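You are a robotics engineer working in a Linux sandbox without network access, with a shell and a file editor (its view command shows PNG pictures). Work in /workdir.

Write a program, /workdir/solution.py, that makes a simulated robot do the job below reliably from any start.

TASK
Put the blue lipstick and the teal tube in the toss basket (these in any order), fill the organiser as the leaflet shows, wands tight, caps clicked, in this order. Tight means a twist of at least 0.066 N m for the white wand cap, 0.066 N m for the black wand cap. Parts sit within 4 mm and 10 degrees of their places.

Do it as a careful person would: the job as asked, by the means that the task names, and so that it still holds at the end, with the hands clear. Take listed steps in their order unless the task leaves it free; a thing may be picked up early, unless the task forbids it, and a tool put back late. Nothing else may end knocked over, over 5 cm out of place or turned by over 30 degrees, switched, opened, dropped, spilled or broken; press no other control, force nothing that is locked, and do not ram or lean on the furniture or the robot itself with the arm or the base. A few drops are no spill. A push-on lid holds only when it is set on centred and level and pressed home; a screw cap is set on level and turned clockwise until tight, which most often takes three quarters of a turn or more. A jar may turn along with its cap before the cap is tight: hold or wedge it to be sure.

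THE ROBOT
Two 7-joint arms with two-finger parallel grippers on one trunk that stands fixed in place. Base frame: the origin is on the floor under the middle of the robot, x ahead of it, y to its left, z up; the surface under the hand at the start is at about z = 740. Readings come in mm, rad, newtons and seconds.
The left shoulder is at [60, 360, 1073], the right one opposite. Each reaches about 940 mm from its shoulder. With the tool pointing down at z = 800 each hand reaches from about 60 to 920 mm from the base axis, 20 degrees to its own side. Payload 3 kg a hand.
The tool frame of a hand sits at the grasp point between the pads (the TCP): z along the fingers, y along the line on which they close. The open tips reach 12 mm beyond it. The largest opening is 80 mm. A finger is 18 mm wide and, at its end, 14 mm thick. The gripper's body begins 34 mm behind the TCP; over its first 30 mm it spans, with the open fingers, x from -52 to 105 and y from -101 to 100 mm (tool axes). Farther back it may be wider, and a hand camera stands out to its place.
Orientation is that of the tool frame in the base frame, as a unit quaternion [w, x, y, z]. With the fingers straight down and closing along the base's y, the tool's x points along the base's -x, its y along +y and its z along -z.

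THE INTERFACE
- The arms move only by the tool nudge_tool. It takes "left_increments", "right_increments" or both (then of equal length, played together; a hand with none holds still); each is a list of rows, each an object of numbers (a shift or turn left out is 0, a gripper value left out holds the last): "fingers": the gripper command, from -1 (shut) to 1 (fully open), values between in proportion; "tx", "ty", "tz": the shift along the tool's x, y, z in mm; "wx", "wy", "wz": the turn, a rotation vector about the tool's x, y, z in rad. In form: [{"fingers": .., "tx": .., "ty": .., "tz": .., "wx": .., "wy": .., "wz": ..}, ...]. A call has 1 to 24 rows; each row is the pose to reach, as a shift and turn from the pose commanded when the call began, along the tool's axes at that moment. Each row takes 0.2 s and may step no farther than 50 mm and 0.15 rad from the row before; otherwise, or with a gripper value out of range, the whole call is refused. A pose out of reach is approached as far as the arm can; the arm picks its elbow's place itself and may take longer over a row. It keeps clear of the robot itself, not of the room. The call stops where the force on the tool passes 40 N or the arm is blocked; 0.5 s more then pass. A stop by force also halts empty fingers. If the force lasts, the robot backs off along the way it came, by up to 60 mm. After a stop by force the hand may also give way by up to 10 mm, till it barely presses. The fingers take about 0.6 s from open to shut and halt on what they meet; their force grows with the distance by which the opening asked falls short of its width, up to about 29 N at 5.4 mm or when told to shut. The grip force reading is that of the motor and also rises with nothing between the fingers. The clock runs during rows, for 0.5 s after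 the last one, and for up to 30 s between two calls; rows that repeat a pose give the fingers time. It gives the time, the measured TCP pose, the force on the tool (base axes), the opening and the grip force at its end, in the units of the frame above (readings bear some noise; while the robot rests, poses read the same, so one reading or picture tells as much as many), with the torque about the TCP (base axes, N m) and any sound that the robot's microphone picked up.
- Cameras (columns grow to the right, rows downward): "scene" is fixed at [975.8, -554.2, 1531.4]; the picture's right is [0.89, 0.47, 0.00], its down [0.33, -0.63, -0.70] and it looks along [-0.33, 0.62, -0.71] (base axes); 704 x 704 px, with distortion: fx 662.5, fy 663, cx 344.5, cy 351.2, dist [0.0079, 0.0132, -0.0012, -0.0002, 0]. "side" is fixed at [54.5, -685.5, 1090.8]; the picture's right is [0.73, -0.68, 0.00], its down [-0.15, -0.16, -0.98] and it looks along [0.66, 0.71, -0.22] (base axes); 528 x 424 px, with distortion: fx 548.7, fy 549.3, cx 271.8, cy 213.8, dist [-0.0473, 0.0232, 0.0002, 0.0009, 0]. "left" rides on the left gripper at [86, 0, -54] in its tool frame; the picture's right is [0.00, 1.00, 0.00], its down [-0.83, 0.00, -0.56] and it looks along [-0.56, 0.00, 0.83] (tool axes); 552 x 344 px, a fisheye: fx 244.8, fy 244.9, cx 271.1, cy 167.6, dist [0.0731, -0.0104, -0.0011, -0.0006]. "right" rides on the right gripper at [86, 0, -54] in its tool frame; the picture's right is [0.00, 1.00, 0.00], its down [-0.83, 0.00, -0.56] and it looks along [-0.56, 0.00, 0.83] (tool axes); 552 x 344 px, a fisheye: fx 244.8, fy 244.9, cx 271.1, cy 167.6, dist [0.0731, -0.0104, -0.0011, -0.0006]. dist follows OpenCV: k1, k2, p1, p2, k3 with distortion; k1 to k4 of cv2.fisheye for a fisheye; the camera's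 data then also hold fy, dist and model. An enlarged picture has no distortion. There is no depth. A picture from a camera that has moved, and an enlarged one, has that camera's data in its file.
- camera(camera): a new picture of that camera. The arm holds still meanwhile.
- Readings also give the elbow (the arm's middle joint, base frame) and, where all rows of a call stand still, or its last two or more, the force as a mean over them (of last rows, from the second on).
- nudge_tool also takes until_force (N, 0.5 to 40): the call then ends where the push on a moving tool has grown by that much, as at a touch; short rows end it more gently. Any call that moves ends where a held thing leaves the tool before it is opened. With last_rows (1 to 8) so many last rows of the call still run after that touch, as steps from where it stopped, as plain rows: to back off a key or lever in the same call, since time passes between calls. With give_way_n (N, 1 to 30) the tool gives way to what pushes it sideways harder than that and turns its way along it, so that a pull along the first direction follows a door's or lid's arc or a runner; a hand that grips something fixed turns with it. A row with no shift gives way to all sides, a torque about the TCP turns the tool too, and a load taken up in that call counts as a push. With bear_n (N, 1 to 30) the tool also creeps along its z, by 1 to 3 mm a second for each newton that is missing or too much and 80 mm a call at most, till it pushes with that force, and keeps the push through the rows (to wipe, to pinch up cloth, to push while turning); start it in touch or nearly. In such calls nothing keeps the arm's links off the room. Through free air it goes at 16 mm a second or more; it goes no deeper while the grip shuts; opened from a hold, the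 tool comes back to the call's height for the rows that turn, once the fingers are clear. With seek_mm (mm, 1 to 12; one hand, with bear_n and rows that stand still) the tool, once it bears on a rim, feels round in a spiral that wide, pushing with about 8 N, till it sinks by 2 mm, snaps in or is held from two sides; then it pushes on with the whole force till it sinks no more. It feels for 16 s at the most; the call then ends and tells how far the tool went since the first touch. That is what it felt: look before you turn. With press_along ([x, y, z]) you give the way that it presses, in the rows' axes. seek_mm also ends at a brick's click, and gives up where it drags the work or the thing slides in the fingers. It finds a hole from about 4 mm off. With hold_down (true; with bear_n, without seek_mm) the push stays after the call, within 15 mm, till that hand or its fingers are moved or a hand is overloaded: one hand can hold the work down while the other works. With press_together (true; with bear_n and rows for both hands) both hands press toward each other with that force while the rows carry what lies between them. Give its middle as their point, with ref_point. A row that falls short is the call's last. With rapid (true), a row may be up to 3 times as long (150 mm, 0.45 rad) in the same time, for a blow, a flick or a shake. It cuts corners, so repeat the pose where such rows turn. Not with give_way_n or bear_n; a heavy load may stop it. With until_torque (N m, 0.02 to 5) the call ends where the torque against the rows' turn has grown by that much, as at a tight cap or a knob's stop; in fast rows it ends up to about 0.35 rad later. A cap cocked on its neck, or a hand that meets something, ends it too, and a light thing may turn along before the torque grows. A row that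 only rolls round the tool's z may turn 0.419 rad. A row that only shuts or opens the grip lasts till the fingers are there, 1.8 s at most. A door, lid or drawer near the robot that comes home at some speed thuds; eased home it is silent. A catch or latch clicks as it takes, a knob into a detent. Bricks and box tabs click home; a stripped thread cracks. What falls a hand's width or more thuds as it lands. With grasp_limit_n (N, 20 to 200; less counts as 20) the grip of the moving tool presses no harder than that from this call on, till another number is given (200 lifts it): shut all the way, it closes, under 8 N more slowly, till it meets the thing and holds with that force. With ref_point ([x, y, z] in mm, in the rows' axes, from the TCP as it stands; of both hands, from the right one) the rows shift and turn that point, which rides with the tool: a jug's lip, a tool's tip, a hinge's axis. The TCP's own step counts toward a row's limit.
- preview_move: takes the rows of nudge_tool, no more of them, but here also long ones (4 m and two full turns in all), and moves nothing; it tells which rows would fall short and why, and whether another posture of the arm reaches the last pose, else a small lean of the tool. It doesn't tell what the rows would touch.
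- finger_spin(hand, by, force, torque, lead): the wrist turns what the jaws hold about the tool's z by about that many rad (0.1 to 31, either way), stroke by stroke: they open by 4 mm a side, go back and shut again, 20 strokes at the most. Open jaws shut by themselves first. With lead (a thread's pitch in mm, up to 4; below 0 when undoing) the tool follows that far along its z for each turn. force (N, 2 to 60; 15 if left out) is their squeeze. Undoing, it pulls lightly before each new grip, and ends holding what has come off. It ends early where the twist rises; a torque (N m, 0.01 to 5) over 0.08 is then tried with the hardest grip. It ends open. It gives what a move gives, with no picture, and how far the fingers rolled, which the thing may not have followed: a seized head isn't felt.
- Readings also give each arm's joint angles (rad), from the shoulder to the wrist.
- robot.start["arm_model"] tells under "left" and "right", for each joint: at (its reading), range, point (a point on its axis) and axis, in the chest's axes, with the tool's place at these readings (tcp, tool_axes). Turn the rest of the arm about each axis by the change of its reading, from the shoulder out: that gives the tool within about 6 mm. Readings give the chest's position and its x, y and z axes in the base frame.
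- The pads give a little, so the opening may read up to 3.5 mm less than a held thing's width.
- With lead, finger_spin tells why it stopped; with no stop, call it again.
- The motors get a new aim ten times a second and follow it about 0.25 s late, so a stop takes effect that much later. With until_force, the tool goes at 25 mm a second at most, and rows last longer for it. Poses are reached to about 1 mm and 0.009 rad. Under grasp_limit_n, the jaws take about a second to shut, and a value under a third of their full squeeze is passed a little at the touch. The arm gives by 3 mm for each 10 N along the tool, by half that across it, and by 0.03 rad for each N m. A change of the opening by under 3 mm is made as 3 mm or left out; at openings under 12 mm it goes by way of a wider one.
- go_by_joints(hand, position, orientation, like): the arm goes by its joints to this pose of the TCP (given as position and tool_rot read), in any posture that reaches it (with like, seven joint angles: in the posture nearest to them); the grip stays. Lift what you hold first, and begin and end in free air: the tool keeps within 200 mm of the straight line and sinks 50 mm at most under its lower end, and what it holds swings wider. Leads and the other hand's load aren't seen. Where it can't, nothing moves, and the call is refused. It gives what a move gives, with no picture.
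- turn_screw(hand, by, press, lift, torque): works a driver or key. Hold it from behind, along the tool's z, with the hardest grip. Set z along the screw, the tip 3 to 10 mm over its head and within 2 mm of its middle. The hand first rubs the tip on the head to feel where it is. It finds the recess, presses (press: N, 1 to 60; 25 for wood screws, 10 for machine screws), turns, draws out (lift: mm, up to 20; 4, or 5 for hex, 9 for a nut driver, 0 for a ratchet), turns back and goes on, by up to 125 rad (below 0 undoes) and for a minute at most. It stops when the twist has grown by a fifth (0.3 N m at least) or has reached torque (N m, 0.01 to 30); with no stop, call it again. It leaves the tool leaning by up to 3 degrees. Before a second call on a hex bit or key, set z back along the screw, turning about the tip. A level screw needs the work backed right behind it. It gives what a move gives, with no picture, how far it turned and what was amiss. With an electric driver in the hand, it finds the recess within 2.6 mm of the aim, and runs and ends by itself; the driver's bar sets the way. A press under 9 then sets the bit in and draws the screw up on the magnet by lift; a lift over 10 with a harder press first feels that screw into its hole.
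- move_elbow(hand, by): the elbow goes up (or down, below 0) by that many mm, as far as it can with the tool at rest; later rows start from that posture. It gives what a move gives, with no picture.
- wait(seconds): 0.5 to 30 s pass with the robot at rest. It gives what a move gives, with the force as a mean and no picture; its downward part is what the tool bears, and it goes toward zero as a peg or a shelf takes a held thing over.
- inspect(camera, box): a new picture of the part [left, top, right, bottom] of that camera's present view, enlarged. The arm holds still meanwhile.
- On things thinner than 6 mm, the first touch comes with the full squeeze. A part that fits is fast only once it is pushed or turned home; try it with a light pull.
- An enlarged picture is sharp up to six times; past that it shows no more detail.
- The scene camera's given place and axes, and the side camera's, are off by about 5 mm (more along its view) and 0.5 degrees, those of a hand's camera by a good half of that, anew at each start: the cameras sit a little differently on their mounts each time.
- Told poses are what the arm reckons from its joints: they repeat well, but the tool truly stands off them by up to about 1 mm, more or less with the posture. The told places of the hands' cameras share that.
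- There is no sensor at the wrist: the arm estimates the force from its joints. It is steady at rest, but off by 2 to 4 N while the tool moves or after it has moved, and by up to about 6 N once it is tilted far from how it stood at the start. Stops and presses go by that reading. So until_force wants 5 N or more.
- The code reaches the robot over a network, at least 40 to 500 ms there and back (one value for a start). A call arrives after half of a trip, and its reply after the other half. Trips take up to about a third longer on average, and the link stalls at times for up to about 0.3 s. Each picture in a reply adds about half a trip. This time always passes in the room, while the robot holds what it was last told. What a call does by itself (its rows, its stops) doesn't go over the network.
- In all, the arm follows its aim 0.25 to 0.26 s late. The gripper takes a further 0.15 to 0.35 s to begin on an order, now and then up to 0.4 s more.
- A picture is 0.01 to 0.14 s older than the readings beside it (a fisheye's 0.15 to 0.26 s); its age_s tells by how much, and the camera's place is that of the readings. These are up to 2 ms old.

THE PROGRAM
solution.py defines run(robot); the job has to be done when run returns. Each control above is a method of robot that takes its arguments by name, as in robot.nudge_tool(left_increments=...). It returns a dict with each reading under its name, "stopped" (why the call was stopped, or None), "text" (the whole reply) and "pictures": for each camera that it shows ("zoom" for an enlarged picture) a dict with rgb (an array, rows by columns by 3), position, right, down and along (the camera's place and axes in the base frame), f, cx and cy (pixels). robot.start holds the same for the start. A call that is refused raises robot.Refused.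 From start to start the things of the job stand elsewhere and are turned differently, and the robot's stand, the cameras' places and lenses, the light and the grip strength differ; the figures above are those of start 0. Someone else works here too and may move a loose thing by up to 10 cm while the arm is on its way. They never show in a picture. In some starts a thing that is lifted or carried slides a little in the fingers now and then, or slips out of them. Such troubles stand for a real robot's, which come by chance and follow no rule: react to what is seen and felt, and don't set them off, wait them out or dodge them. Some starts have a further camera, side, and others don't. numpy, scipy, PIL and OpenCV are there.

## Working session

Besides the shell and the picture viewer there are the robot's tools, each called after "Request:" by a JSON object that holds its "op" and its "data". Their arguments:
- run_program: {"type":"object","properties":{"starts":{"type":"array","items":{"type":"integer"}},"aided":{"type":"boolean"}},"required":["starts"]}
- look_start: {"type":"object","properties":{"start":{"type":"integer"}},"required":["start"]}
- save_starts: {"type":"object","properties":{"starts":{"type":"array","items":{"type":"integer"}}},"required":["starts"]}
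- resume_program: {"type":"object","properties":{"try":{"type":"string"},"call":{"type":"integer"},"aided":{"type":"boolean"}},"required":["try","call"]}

Start 0 reads:
clock: 0.0
left_position: [522.6, 212.2, 1008.3]
left_tool_rot: [-0.001, 0.0, 1.0, 0.0]
left_ft_force: [0.0, 0.0, 0.0]
left_moment: [0.0, 0.0, 0.0]
left_finger_gap: 80.1
left_grasp_force: 0.1
left_joint angles: [0.176, -0.105, 0.133, 2.365, 0.019, 0.883, 0.297]
left_elbow: [105.1, 341.1, 1396.0]
right_position: [500.3, -178.8, 1006.9]
right_tool_rot: [0.0, -0.001, 1.0, 0.0]
right_ft_force: [0.0, 0.0, 0.0]
right_moment: [0.0, 0.0, 0.0]
right_finger_gap: 80.1
right_grasp_force: 0.0
right_joint angles: [0.288, -0.131, 0.101, 2.398, 0.017, 0.874, 0.375]
right_elbow: [95.9, -341.0, 1396.9]
chest position: [-0.1, 0.1, 1072.9]
chest axes: [[1.0, 0.0004, 0.0], [-0.0004, 1.0, 0.0], [0.0, 0.0, 1.0]]
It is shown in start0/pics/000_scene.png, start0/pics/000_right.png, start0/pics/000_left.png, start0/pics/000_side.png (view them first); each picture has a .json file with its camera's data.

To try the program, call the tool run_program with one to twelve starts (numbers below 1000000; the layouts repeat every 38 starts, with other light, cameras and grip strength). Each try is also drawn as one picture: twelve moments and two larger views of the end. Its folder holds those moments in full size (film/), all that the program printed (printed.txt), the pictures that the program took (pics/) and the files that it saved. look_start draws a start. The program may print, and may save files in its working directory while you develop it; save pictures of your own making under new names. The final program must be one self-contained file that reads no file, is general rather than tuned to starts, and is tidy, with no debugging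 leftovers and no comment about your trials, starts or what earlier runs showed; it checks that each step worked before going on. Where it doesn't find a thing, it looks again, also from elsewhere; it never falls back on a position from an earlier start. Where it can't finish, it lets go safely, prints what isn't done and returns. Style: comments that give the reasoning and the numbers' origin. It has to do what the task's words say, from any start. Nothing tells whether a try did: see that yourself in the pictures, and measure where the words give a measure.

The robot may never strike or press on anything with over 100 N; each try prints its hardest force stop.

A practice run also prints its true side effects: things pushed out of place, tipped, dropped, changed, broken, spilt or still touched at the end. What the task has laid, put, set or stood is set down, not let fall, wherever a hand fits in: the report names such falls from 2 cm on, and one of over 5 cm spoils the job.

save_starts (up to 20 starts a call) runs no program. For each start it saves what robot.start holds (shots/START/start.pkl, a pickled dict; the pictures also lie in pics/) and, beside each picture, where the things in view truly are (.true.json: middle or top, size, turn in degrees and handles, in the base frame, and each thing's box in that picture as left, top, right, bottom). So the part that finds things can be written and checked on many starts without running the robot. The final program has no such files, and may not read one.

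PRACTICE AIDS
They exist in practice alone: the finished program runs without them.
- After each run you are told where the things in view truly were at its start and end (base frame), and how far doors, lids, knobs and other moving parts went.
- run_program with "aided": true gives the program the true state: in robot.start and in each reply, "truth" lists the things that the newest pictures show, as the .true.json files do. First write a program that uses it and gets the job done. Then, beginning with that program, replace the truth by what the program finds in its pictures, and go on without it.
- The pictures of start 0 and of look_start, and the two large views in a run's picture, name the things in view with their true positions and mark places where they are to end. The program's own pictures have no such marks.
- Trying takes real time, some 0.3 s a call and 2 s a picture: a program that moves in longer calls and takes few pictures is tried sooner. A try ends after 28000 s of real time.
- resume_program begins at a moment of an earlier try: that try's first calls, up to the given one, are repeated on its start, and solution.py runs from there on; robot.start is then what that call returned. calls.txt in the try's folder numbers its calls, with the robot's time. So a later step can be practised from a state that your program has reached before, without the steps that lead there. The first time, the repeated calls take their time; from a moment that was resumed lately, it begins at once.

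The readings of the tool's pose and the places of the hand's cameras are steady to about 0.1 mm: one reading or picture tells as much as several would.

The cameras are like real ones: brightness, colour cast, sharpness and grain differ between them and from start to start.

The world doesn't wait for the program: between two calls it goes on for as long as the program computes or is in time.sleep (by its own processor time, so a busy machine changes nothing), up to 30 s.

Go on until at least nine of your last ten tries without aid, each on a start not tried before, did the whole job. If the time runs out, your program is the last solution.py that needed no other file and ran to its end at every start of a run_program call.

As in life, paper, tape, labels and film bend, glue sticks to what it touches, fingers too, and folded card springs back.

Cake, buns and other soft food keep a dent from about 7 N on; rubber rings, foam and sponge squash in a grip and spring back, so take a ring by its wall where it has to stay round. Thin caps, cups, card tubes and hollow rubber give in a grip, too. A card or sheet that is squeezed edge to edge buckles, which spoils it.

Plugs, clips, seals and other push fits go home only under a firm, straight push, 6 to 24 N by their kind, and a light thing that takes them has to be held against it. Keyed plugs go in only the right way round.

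```bash
cd /workdir; ls -laR . | head -60; cat start0/pics/*.json; nproc; free -g; python3 -c "import sys,numpy,scipy,cv2,PIL;print(sys.version,numpy.__version__,scipy.__version__,cv2.__version__,PIL.__version__)"
```

```text
.:
total 16
drwxr-xr-x  4 agent agent 4096 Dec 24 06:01 .
drwxr-xr-x 22 root  root  4096 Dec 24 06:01 ..
drwxr-xr-x  2 agent agent 4096 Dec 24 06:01 pics
drwxr-xr-x  3 agent agent 4096 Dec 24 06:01 start0

./pics:
total 8
drwxr-xr-x 2 agent agent 4096 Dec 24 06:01 .
drwxr-xr-x 4 agent agent 4096 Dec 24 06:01 ..

./start0:
total 12
drwxr-xr-x 3 agent agent 4096 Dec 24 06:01 .
drwxr-xr-x 4 agent agent 4096 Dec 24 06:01 ..
drwxr-xr-x 2 agent agent 4096 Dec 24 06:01 pics

./start0/pics:
total 1680
drwxr-xr-x 2 agent agent   4096 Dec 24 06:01 .
drwxr-xr-x 3 agent agent   4096 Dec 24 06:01 ..
-rw-r--r-- 1 agent agent    272 Jan  1  1970 000_left.json
-rw-r--r-- 1 agent agent 299612 Jan  1  1970 000_left.png
-rw-r--r-- 1 agent agent    272 Jan  1  1970 000_right.json
-rw-r--r-- 1 agent agent 281606 Jan  1  1970 000_right.png
-rw-r--r-- 1 agent agent    273 Jan  1  1970 000_scene.json
-rw-r--r-- 1 agent agent 760497 Jan  1  1970 000_scene.png
-rw-r--r-- 1 agent agent    273 Jan  1  1970 000_side.json
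-rw-r--r-- 1 agent agent 347815 Jan  1  1970 000_side.png
{"position": [436.7, 212.4, 1061.9], "right": [0.0002, 1.0, -0.0008], "down": [0.8273, 0.0003, 0.5618], "along": [0.5618, -0.0007, -0.8273], "f": 244.8, "cx": 271.1, "cy": 167.6, "fy": 244.9, "dist": [0.0731, -0.0104, -0.0011, -0.0006], "model": "fisheye", "age_s": 0.187}{"position": [413.5, -178.5, 1061.3], "right": [-0.0009, 1.0, -0.0013], "down": [0.827, 0.0015, 0.5623], "along": [0.5623, -0.0005, -0.827], "f": 244.8, "cx": 271.1, "cy": 167.6, "fy": 244.9, "dist": [0.0731, -0.0104, -0.0011, -0.0006], "model": "fisheye", "age_s": 0.182}{"position": [975.8, -554.2, 1531.4], "right": [0.8851, 0.4653, 0.0], "down": [0.3304, -0.6285, -0.7042], "along": [-0.3277, 0.6233, -0.71], "f": 662.5, "cx": 344.5, "cy": 351.2, "fy": 663.0, "dist": [0.0079, 0.0132, -0.0012, -0.0002, 0], "model": "radial", "age_s": 0.026}{"position": [54.5, -685.5, 1090.8], "right": [0.7321, -0.6812, 0.0], "down": [-0.149, -0.1602, -0.9758], "along": [0.6647, 0.7144, -0.2188], "f": 548.7, "cx": 271.8, "cy": 213.8, "fy": 549.3, "dist": [-0.0473, 0.0232, 0.0002, 0.0009, 0], "model": "radial", "age_s": 0.031}2
               total        used        free      shared  buff/cache   available
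Mem:               3           0           3           0           0           3
Swap:              0           0           0
3.13.15 (main, Aug  5 2026, 12:25:43) [GCC 15.3.0] 2.3.5 1.16.1 4.12.0 12.3.0
```

View /workdir/start0/pics/000_scene.png

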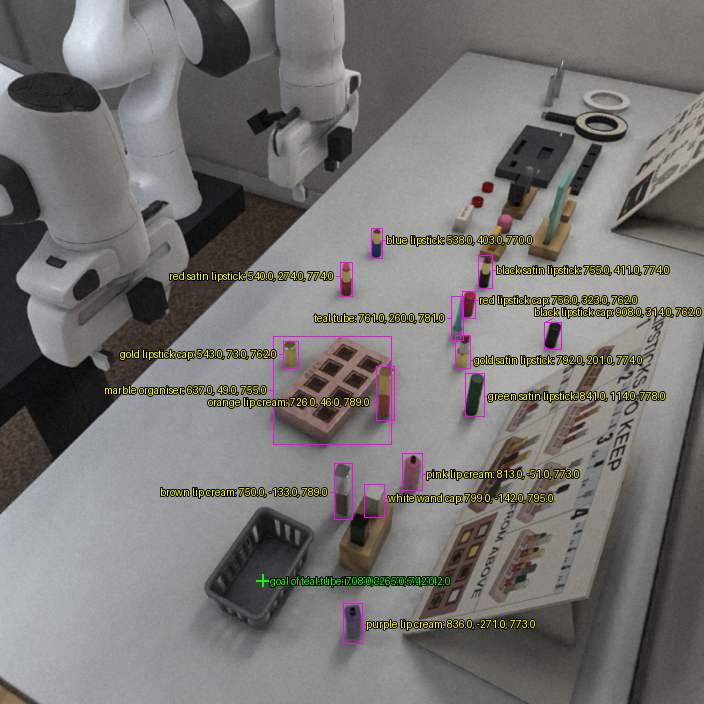

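View /workdir/start0/pics/000_right.png

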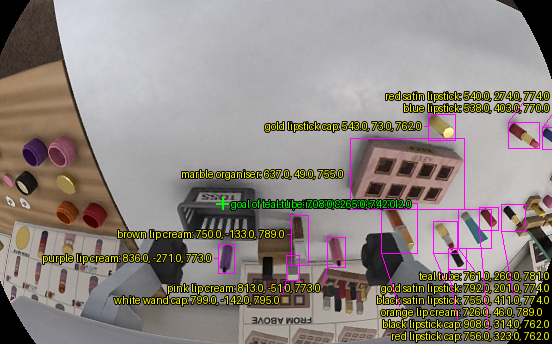

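View /workdir/start0/pics/000_left.png

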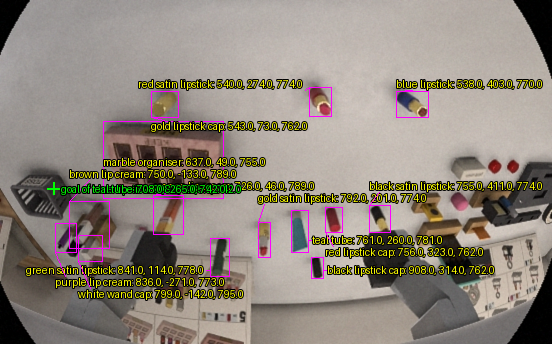

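View /workdir/start0/pics/000_side.png

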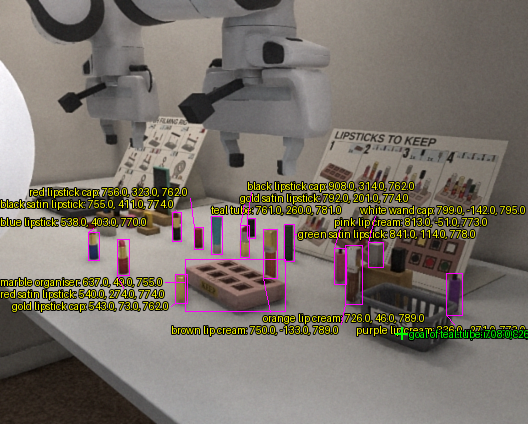

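Request:
{"op": "save_starts", "data": {"starts": [0,1,2,3,4,5,6,7,8,9,10,11,12,13,14,15,16,17,18,19]}}

```text
shots/0: start.pkl, pics/000_scene.true.json, pics/000_right.true.json, pics/000_left.true.json, pics/000_side.true.json
shots/1: start.pkl, pics/000_scene.true.json, pics/000_right.true.json, pics/000_left.true.json, pics/000_side.true.json
shots/2: start.pkl, pics/000_scene.true.json, pics/000_right.true.json, pics/000_left.true.json, pics/000_side.true.json
shots/3: start.pkl, pics/000_scene.true.json, pics/000_right.true.json, pics/000_left.true.json, pics/000_side.true.json
shots/4: start.pkl, pics/000_scene.true.json, pics/000_right.true.json, pics/000_left.true.json, pics/000_side.true.json
shots/5: start.pkl, pics/000_scene.true.json, pics/000_right.true.json, pics/000_left.true.json, pics/000_side.true.json
shots/6: start.pkl, pics/000_scene.true.json, pics/000_right.true.json, pics/000_left.true.json, pics/000_side.true.json
shots/7: start.pkl, pics/000_scene.true.json, pics/000_right.true.json, pics/000_left.true.json, pics/000_side.true.json
shots/8: start.pkl, pics/000_scene.true.json, pics/000_right.true.json, pics/000_left.true.json, pics/000_side.true.json
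shots/9: start.pkl, pics/000_scene.true.json, pics/000_right.true.json, pics/000_left.true.json, pics/000_side.true.json
shots/10: start.pkl, pics/000_scene.true.json, pics/000_right.true.json, pics/000_left.true.json, pics/000_side.true.json
shots/11: start.pkl, pics/000_scene.true.json, pics/000_right.true.json, pics/000_left.true.json, pics/000_side.true.json
shots/12: start.pkl, pics/000_scene.true.json, pics/000_right.true.json, pics/000_left.true.json, pics/000_side.true.json
shots/13: start.pkl, pics/000_scene.true.json, pics/000_right.true.json, pics/000_left.true.json, pics/000_side.true.json
shots/14: start.pkl, pics/000_scene.true.json, pics/000_right.true.json, pics/000_left.true.json, pics/000_side.true.json
shots/15: start.pkl, pics/000_scene.true.json, pics/000_right.true.json, pics/000_left.true.json, pics/000_side.true.json
shots/16: start.pkl, pics/000_scene.true.json, pics/000_right.true.json, pics/000_left.true.json, pics/000_side.true.json
shots/17: start.pkl, pics/000_scene.true.json, pics/000_right.true.json, pics/000_left.true.json, pics/000_side.true.json
shots/18: start.pkl, pics/000_scene.true.json, pics/000_right.true.json, pics/000_left.true.json, pics/000_side.true.json
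shots/19: start.pkl, pics/000_scene.true.json, pics/000_right.true.json, pics/000_left.true.json, pics/000_side.true.json
```

Request:
{"op": "save_starts", "data": {"starts": [20,21,22,23,24,25,26,27,28,29,30,31,32,33,34,35,36,37,38,39]}}

```text
shots/20: start.pkl, pics/000_scene.true.json, pics/000_right.true.json, pics/000_left.true.json, pics/000_side.true.json
shots/21: start.pkl, pics/000_scene.true.json, pics/000_right.true.json, pics/000_left.true.json, pics/000_side.true.json
shots/22: start.pkl, pics/000_scene.true.json, pics/000_right.true.json, pics/000_left.true.json, pics/000_side.true.json
shots/23: start.pkl, pics/000_scene.true.json, pics/000_right.true.json, pics/000_left.true.json, pics/000_side.true.json
shots/24: start.pkl, pics/000_scene.true.json, pics/000_right.true.json, pics/000_left.true.json, pics/000_side.true.json
shots/25: start.pkl, pics/000_scene.true.json, pics/000_right.true.json, pics/000_left.true.json, pics/000_side.true.json
shots/26: start.pkl, pics/000_scene.true.json, pics/000_right.true.json, pics/000_left.true.json, pics/000_side.true.json
shots/27: start.pkl, pics/000_scene.true.json, pics/000_right.true.json, pics/000_left.true.json, pics/000_side.true.json
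shots/28: start.pkl, pics/000_scene.true.json, pics/000_right.true.json, pics/000_left.true.json, pics/000_side.true.json
shots/29: start.pkl, pics/000_scene.true.json, pics/000_right.true.json, pics/000_left.true.json, pics/000_side.true.json
shots/30: start.pkl, pics/000_scene.true.json, pics/000_right.true.json, pics/000_left.true.json, pics/000_side.true.json
shots/31: start.pkl, pics/000_scene.true.json, pics/000_right.true.json, pics/000_left.true.json, pics/000_side.true.json
shots/32: start.pkl, pics/000_scene.true.json, pics/000_right.true.json, pics/000_left.true.json, pics/000_side.true.json
shots/33: start.pkl, pics/000_scene.true.json, pics/000_right.true.json, pics/000_left.true.json, pics/000_side.true.json
shots/34: start.pkl, pics/000_scene.true.json, pics/000_right.true.json, pics/000_left.true.json, pics/000_side.true.json
shots/35: start.pkl, pics/000_scene.true.json, pics/000_right.true.json, pics/000_left.true.json, pics/000_side.true.json
shots/36: start.pkl, pics/000_scene.true.json, pics/000_right.true.json, pics/000_left.true.json, pics/000_side.true.json
shots/37: start.pkl, pics/000_scene.true.json, pics/000_right.true.json, pics/000_left.true.json, pics/000_side.true.json
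shots/38: start.pkl, pics/000_scene.true.json, pics/000_right.true.json, pics/000_left.true.json, pics/000_side.true.json
shots/39: start.pkl, pics/000_scene.true.json, pics/000_right.true.json, pics/000_left.true.json, pics/000_side.true.json
```

```bash
cd /workdir; ls shots/0 shots/0/pics; cat shots/0/pics/000_scene.true.json; echo; python3 -c "
import pickle
d=pickle.load(open('shots/0/start.pkl','rb'))
for k,v in d.items():
    if k=='pictures':
        for c,p in v.items(): print(c,{a:(b.shape if a=='rgb' else b) for a,b in p.items()})
    else: print(k,':',v)
"
```

```text
shots/0:
pics
start.pkl

shots/0/pics:
000_left.json
000_left.png
000_left.true.json
000_right.json
000_right.png
000_right.true.json
000_scene.json
000_scene.png
000_scene.true.json
000_side.json
000_side.png
000_side.true.json
{"time_s": 0.0, "things": [{"name": "blue lipstick", "centre": [538.0, 403.0, 770.0], "size": [20.0, 20.0, 60.0], "yaw": 148.0, "tilt": 0, "foot_top_z": [740.0, 800.0], "box": [371, 228, 382, 258]}, {"name": "toss basket", "top": [708.0, -265.0, 742.0], "size": [108.0, 61.0], "yaw": -90.0}, {"name": "teal tube", "centre": [761.0, 260.0, 781.0], "size": [27.0, 19.0, 82.0], "yaw": -60.0, "tilt": 0, "foot_top_z": [740.0, 822.0], "box": [451, 296, 463, 340]}, {"name": "marble organiser", "centre": [637.0, 49.0, 755.0], "size": [180.0, 100.0, 30.0], "yaw": -96.0, "tilt": 0, "foot_top_z": [740.0, 770.0], "box": [273, 336, 391, 444]}, {"name": "gold satin lipstick", "centre": [792.0, 201.0, 774.0], "size": [20.0, 20.0, 68.0], "yaw": -144.0, "tilt": 0, "foot_top_z": [740.0, 808.0], "box": [455, 335, 470, 368]}, {"name": "black satin lipstick", "centre": [755.0, 411.0, 774.0], "size": [20.0, 20.0, 68.0], "yaw": 113.0, "tilt": 0, "foot_top_z": [740.0, 808.0], "box": [478, 255, 492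, 288]}, {"name": "red satin lipstick", "centre": [540.0, 274.0, 774.0], "size": [20.0, 20.0, 68.0], "yaw": 26.0, "tilt": 0, "foot_top_z": [740.0, 808.0], "box": [340, 262, 352, 296]}, {"name": "green satin lipstick", "centre": [841.0, 114.0, 778.0], "size": [20.0, 20.0, 76.0], "yaw": 145.0, "tilt": 0, "foot_top_z": [740.0, 816.0], "box": [465, 373, 484, 416]}, {"name": "pink lip cream", "centre": [813.0, -51.0, 773.0], "size": [19.0, 19.0, 66.0], "yaw": 65.0, "tilt": 0, "foot_top_z": [740.0, 806.0], "box": [402, 453, 422, 490]}, {"name": "orange lip cream", "centre": [726.0, 46.0, 789.0], "size": [19.0, 19.0, 98.0], "yaw": -82.0, "tilt": 0, "foot_top_z": [740.0, 838.0], "box": [376, 366, 394, 420]}, {"name": "purple lip cream", "centre": [836.0, -271.0, 773.0], "size": [19.0, 19.0, 66.0], "yaw": 130.0, "tilt": 0, "foot_top_z": [740.0, 806.0], "box": [343, 603, 362, 643]}, {"name": "brown lip cream", "centre": [750.0, -133.0, 789.0], "size": [19.0, 19.0, 98.0], "yaw": -84.0, "tilt": 0, "foot_top_z": [740.0, 838.0], "box": [334, 463, 352, 519]}, {"name": "gold lipstick cap", "centre": [543.0, 73.0, 762.0], "size": [20.0, 20.0, 44.0], "yaw": -74.0, "tilt": 0, "foot_top_z": [740.0, 784.0], "box": [283, 341, 298, 368]}, {"name": "black lipstick cap", "centre": [908.0, 314.0, 762.0], "size": [20.0, 20.0, 44.0], "yaw": 101.0, "tilt": 0, "foot_top_z": [740.0, 784.0], "box": [544, 322, 561, 349]}, {"name": "red lipstick cap", "centre": [756.0, 323.0, 762.0], "size": [20.0, 20.0, 44.0], "yaw": -19.0, "tilt": 0, "foot_top_z": [740.0, 784.0], "box": [462, 291, 475, 318]}, {"name": "white wand cap", "centre": [799.0, -142.0, 795.0], "size": [19.0, 19.0, 86.0], "yaw": -87.0, "tilt": 0, "foot_top_z": [752.0, 838.0], "box": [364, 484, 384, 517]}]}
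stopped : None
text : clock: 0.0
left_position: [522.6, 212.2, 1008.3]
left_tool_rot: [-0.001, 0.0, 1.0, 0.0]
left_ft_force: [0.0, 0.0, 0.0]
left_moment: [0.0, 0.0, 0.0]
left_finger_gap: 80.1
left_grasp_force: 0.1
left_joint angles: [0.176, -0.105, 0.133, 2.365, 0.019, 0.883, 0.297]
left_elbow: [105.1, 341.1, 1396.0]
right_position: [500.3, -178.8, 1006.9]
right_tool_rot: [0.0, -0.001, 1.0, 0.0]
right_ft_force: [0.0, 0.0, 0.0]
right_moment: [0.0, 0.0, 0.0]
right_finger_gap: 80.1
right_grasp_force: 0.0
right_joint angles: [0.288, -0.131, 0.101, 2.398, 0.017, 0.874, 0.375]
right_elbow: [95.9, -341.0, 1396.9]
chest position: [-0.1, 0.1, 1072.9]
chest axes: [[1.0, 0.0004, 0.0], [-0.0004, 1.0, 0.0], [0.0, 0.0, 1.0]]
clock : 0.0
left_position : [522.6, 212.2, 1008.3]
left_tool_rot : [-0.001, 0.0, 1.0, 0.0]
left_ft_force : [0.0, 0.0, 0.0]
left_moment : [0.0, 0.0, 0.0]
left_finger_gap : 80.1
left_grasp_force : 0.1
left_joint angles : [0.176, -0.105, 0.133, 2.365, 0.019, 0.883, 0.297]
left_elbow : [105.1, 341.1, 1396.0]
right_position : [500.3, -178.8, 1006.9]
right_tool_rot : [0.0, -0.001, 1.0, 0.0]
right_ft_force : [0.0, 0.0, 0.0]
right_moment : [0.0, 0.0, 0.0]
right_finger_gap : 80.1
right_grasp_force : 0.0
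right_joint angles : [0.288, -0.131, 0.101, 2.398, 0.017, 0.874, 0.375]
right_elbow : [95.9, -341.0, 1396.9]
chest position : [-0.1, 0.1, 1072.9]
chest axes : [[1.0, 0.0004, 0.0], [-0.0004, 1.0, 0.0], [0.0, 0.0, 1.0]]
scene {'position': array([ 975.8, -554.2, 1531.4]), 'right': array([0.8851, 0.4653, 0.    ]), 'down': array([ 0.3304, -0.6285, -0.7042]), 'along': array([-0.3277,  0.6233, -0.71  ]), 'f': 662.5, 'cx': 344.5, 'cy': 351.2, 'fy': 663.0, 'dist': array([ 0.0079,  0.0132, -0.0012, -0.0002,  0.    ]), 'model': 'radial', 'age_s': 0.026, 'rgb': (704, 704, 3)}
right {'position': array([ 413.5, -178.5, 1061.3]), 'right': array([-9.0e-04,  1.0e+00, -1.3e-03]), 'down': array([0.827 , 0.0015, 0.5623]), 'along': array([ 5.623e-01, -5.000e-04, -8.270e-01]), 'f': 244.8, 'cx': 271.1, 'cy': 167.6, 'fy': 244.9, 'dist': array([ 0.0731, -0.0104, -0.0011, -0.0006]), 'model': 'fisheye', 'age_s': 0.182, 'rgb': (344, 552, 3)}
left {'position': array([ 436.7,  212.4, 1061.9]), 'right': array([ 2.e-04,  1.e+00, -8.e-04]), 'down': array([8.273e-01, 3.000e-04, 5.618e-01]), 'along': array([ 5.618e-01, -7.000e-04, -8.273e-01]), 'f': 244.8, 'cx': 271.1, 'cy': 167.6, 'fy': 244.9, 'dist': array([ 0.0731, -0.0104, -0.0011, -0.0006]), 'model': 'fisheye', 'age_s': 0.187, 'rgb': (344, 552, 3)}
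side {'position': array([  54.5, -685.5, 1090.8]), 'right': array([ 0.7321, -0.6812,  0.    ]), 'down': array([-0.149 , -0.1602, -0.9758]), 'along': array([ 0.6647,  0.7144, -0.2188]), 'f': 548.7, 'cx': 271.8, 'cy': 213.8, 'fy': 549.3, 'dist': array([-0.0473,  0.0232,  0.0002,  0.0009,  0.    ]), 'model': 'radial', 'age_s': 0.031, 'rgb': (424, 528, 3)}
arm_model : {'left': {'at': [0.17645, -0.10542, 0.1323, 2.36422, 0.01833, 0.88279, 0.29618], 'range': [[-2.86234, 2.86234], [-1.72788, 1.72788], [-2.86234, 2.86234], [0.10472, 3.03687], [-2.86234, 2.86234], [-0.57596, 3.12414], [-3.64774, 2.07694]], 'point': [[60.0, 360.0, 0.0], [60.0, 360.0, 0.0], [27.3, 365.8, 314.2], [105.4, 340.9, 322.8], [438.6, 237.5, 142.4], [438.6, 237.5, 142.4], [522.7, 211.8, 35.3]], 'axis': [[0.0, 0.0, -1.0], [0.1755, 0.9845, 0.0], [0.1036, -0.0185, -0.9945], [0.303, 0.9529, 0.0139], [-0.7383, 0.2255, 0.6357], [0.2919, 0.9564, -0.0003], [0.001, 0.0, 1.0]], 'slides': [False, False, False, False, False, False, False], 'tcp': [522.6, 211.8, -64.7], 'tool_axes': [[-1.0, 0.0, 0.001], [0.0, 1.0, 0.0], [-0.001, 0.0, -1.0]]}, 'right': {'at': [0.28798, -0.1316, 0.10088, 2.39826, 0.0171, 0.87493, 0.37594], 'range': [[-2.86234, 2.86234], [-1.72788, 1.72788], [-2.86234, 2.86234], [0.10472, 3.03687], [-2.86234, 2.86234], [-0.57596, 3.12414], [-3.64774, 2.07694]], 'point': [[60.0, -360.0, 0.0], [60.0, -360.0, 0.0], [20.2, -371.8, 313.3], [95.9, -340.7, 324.0], [418.5, -211.5, 141.0], [418.5, -211.5, 141.0], [500.2, -179.2, 33.9]], 'axis': [[0.0, 0.0, 1.0], [-0.284, 0.9588, 0.0], [-0.1258, -0.0373, 0.9914], [-0.3782, 0.9256, -0.0132], [0.7133, 0.2823, -0.6415], [-0.3681, 0.9298, -0.0001], [-0.0006, -0.0004, -1.0]], 'slides': [False, False, False, False, False, False, False], 'tcp': [500.2, -179.2, -66.1], 'tool_axes':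 [[-1.0, -0.001, 0.0006], [-0.001, 1.0, -0.0004], [-0.0006, -0.0004, -1.0]]}}
```

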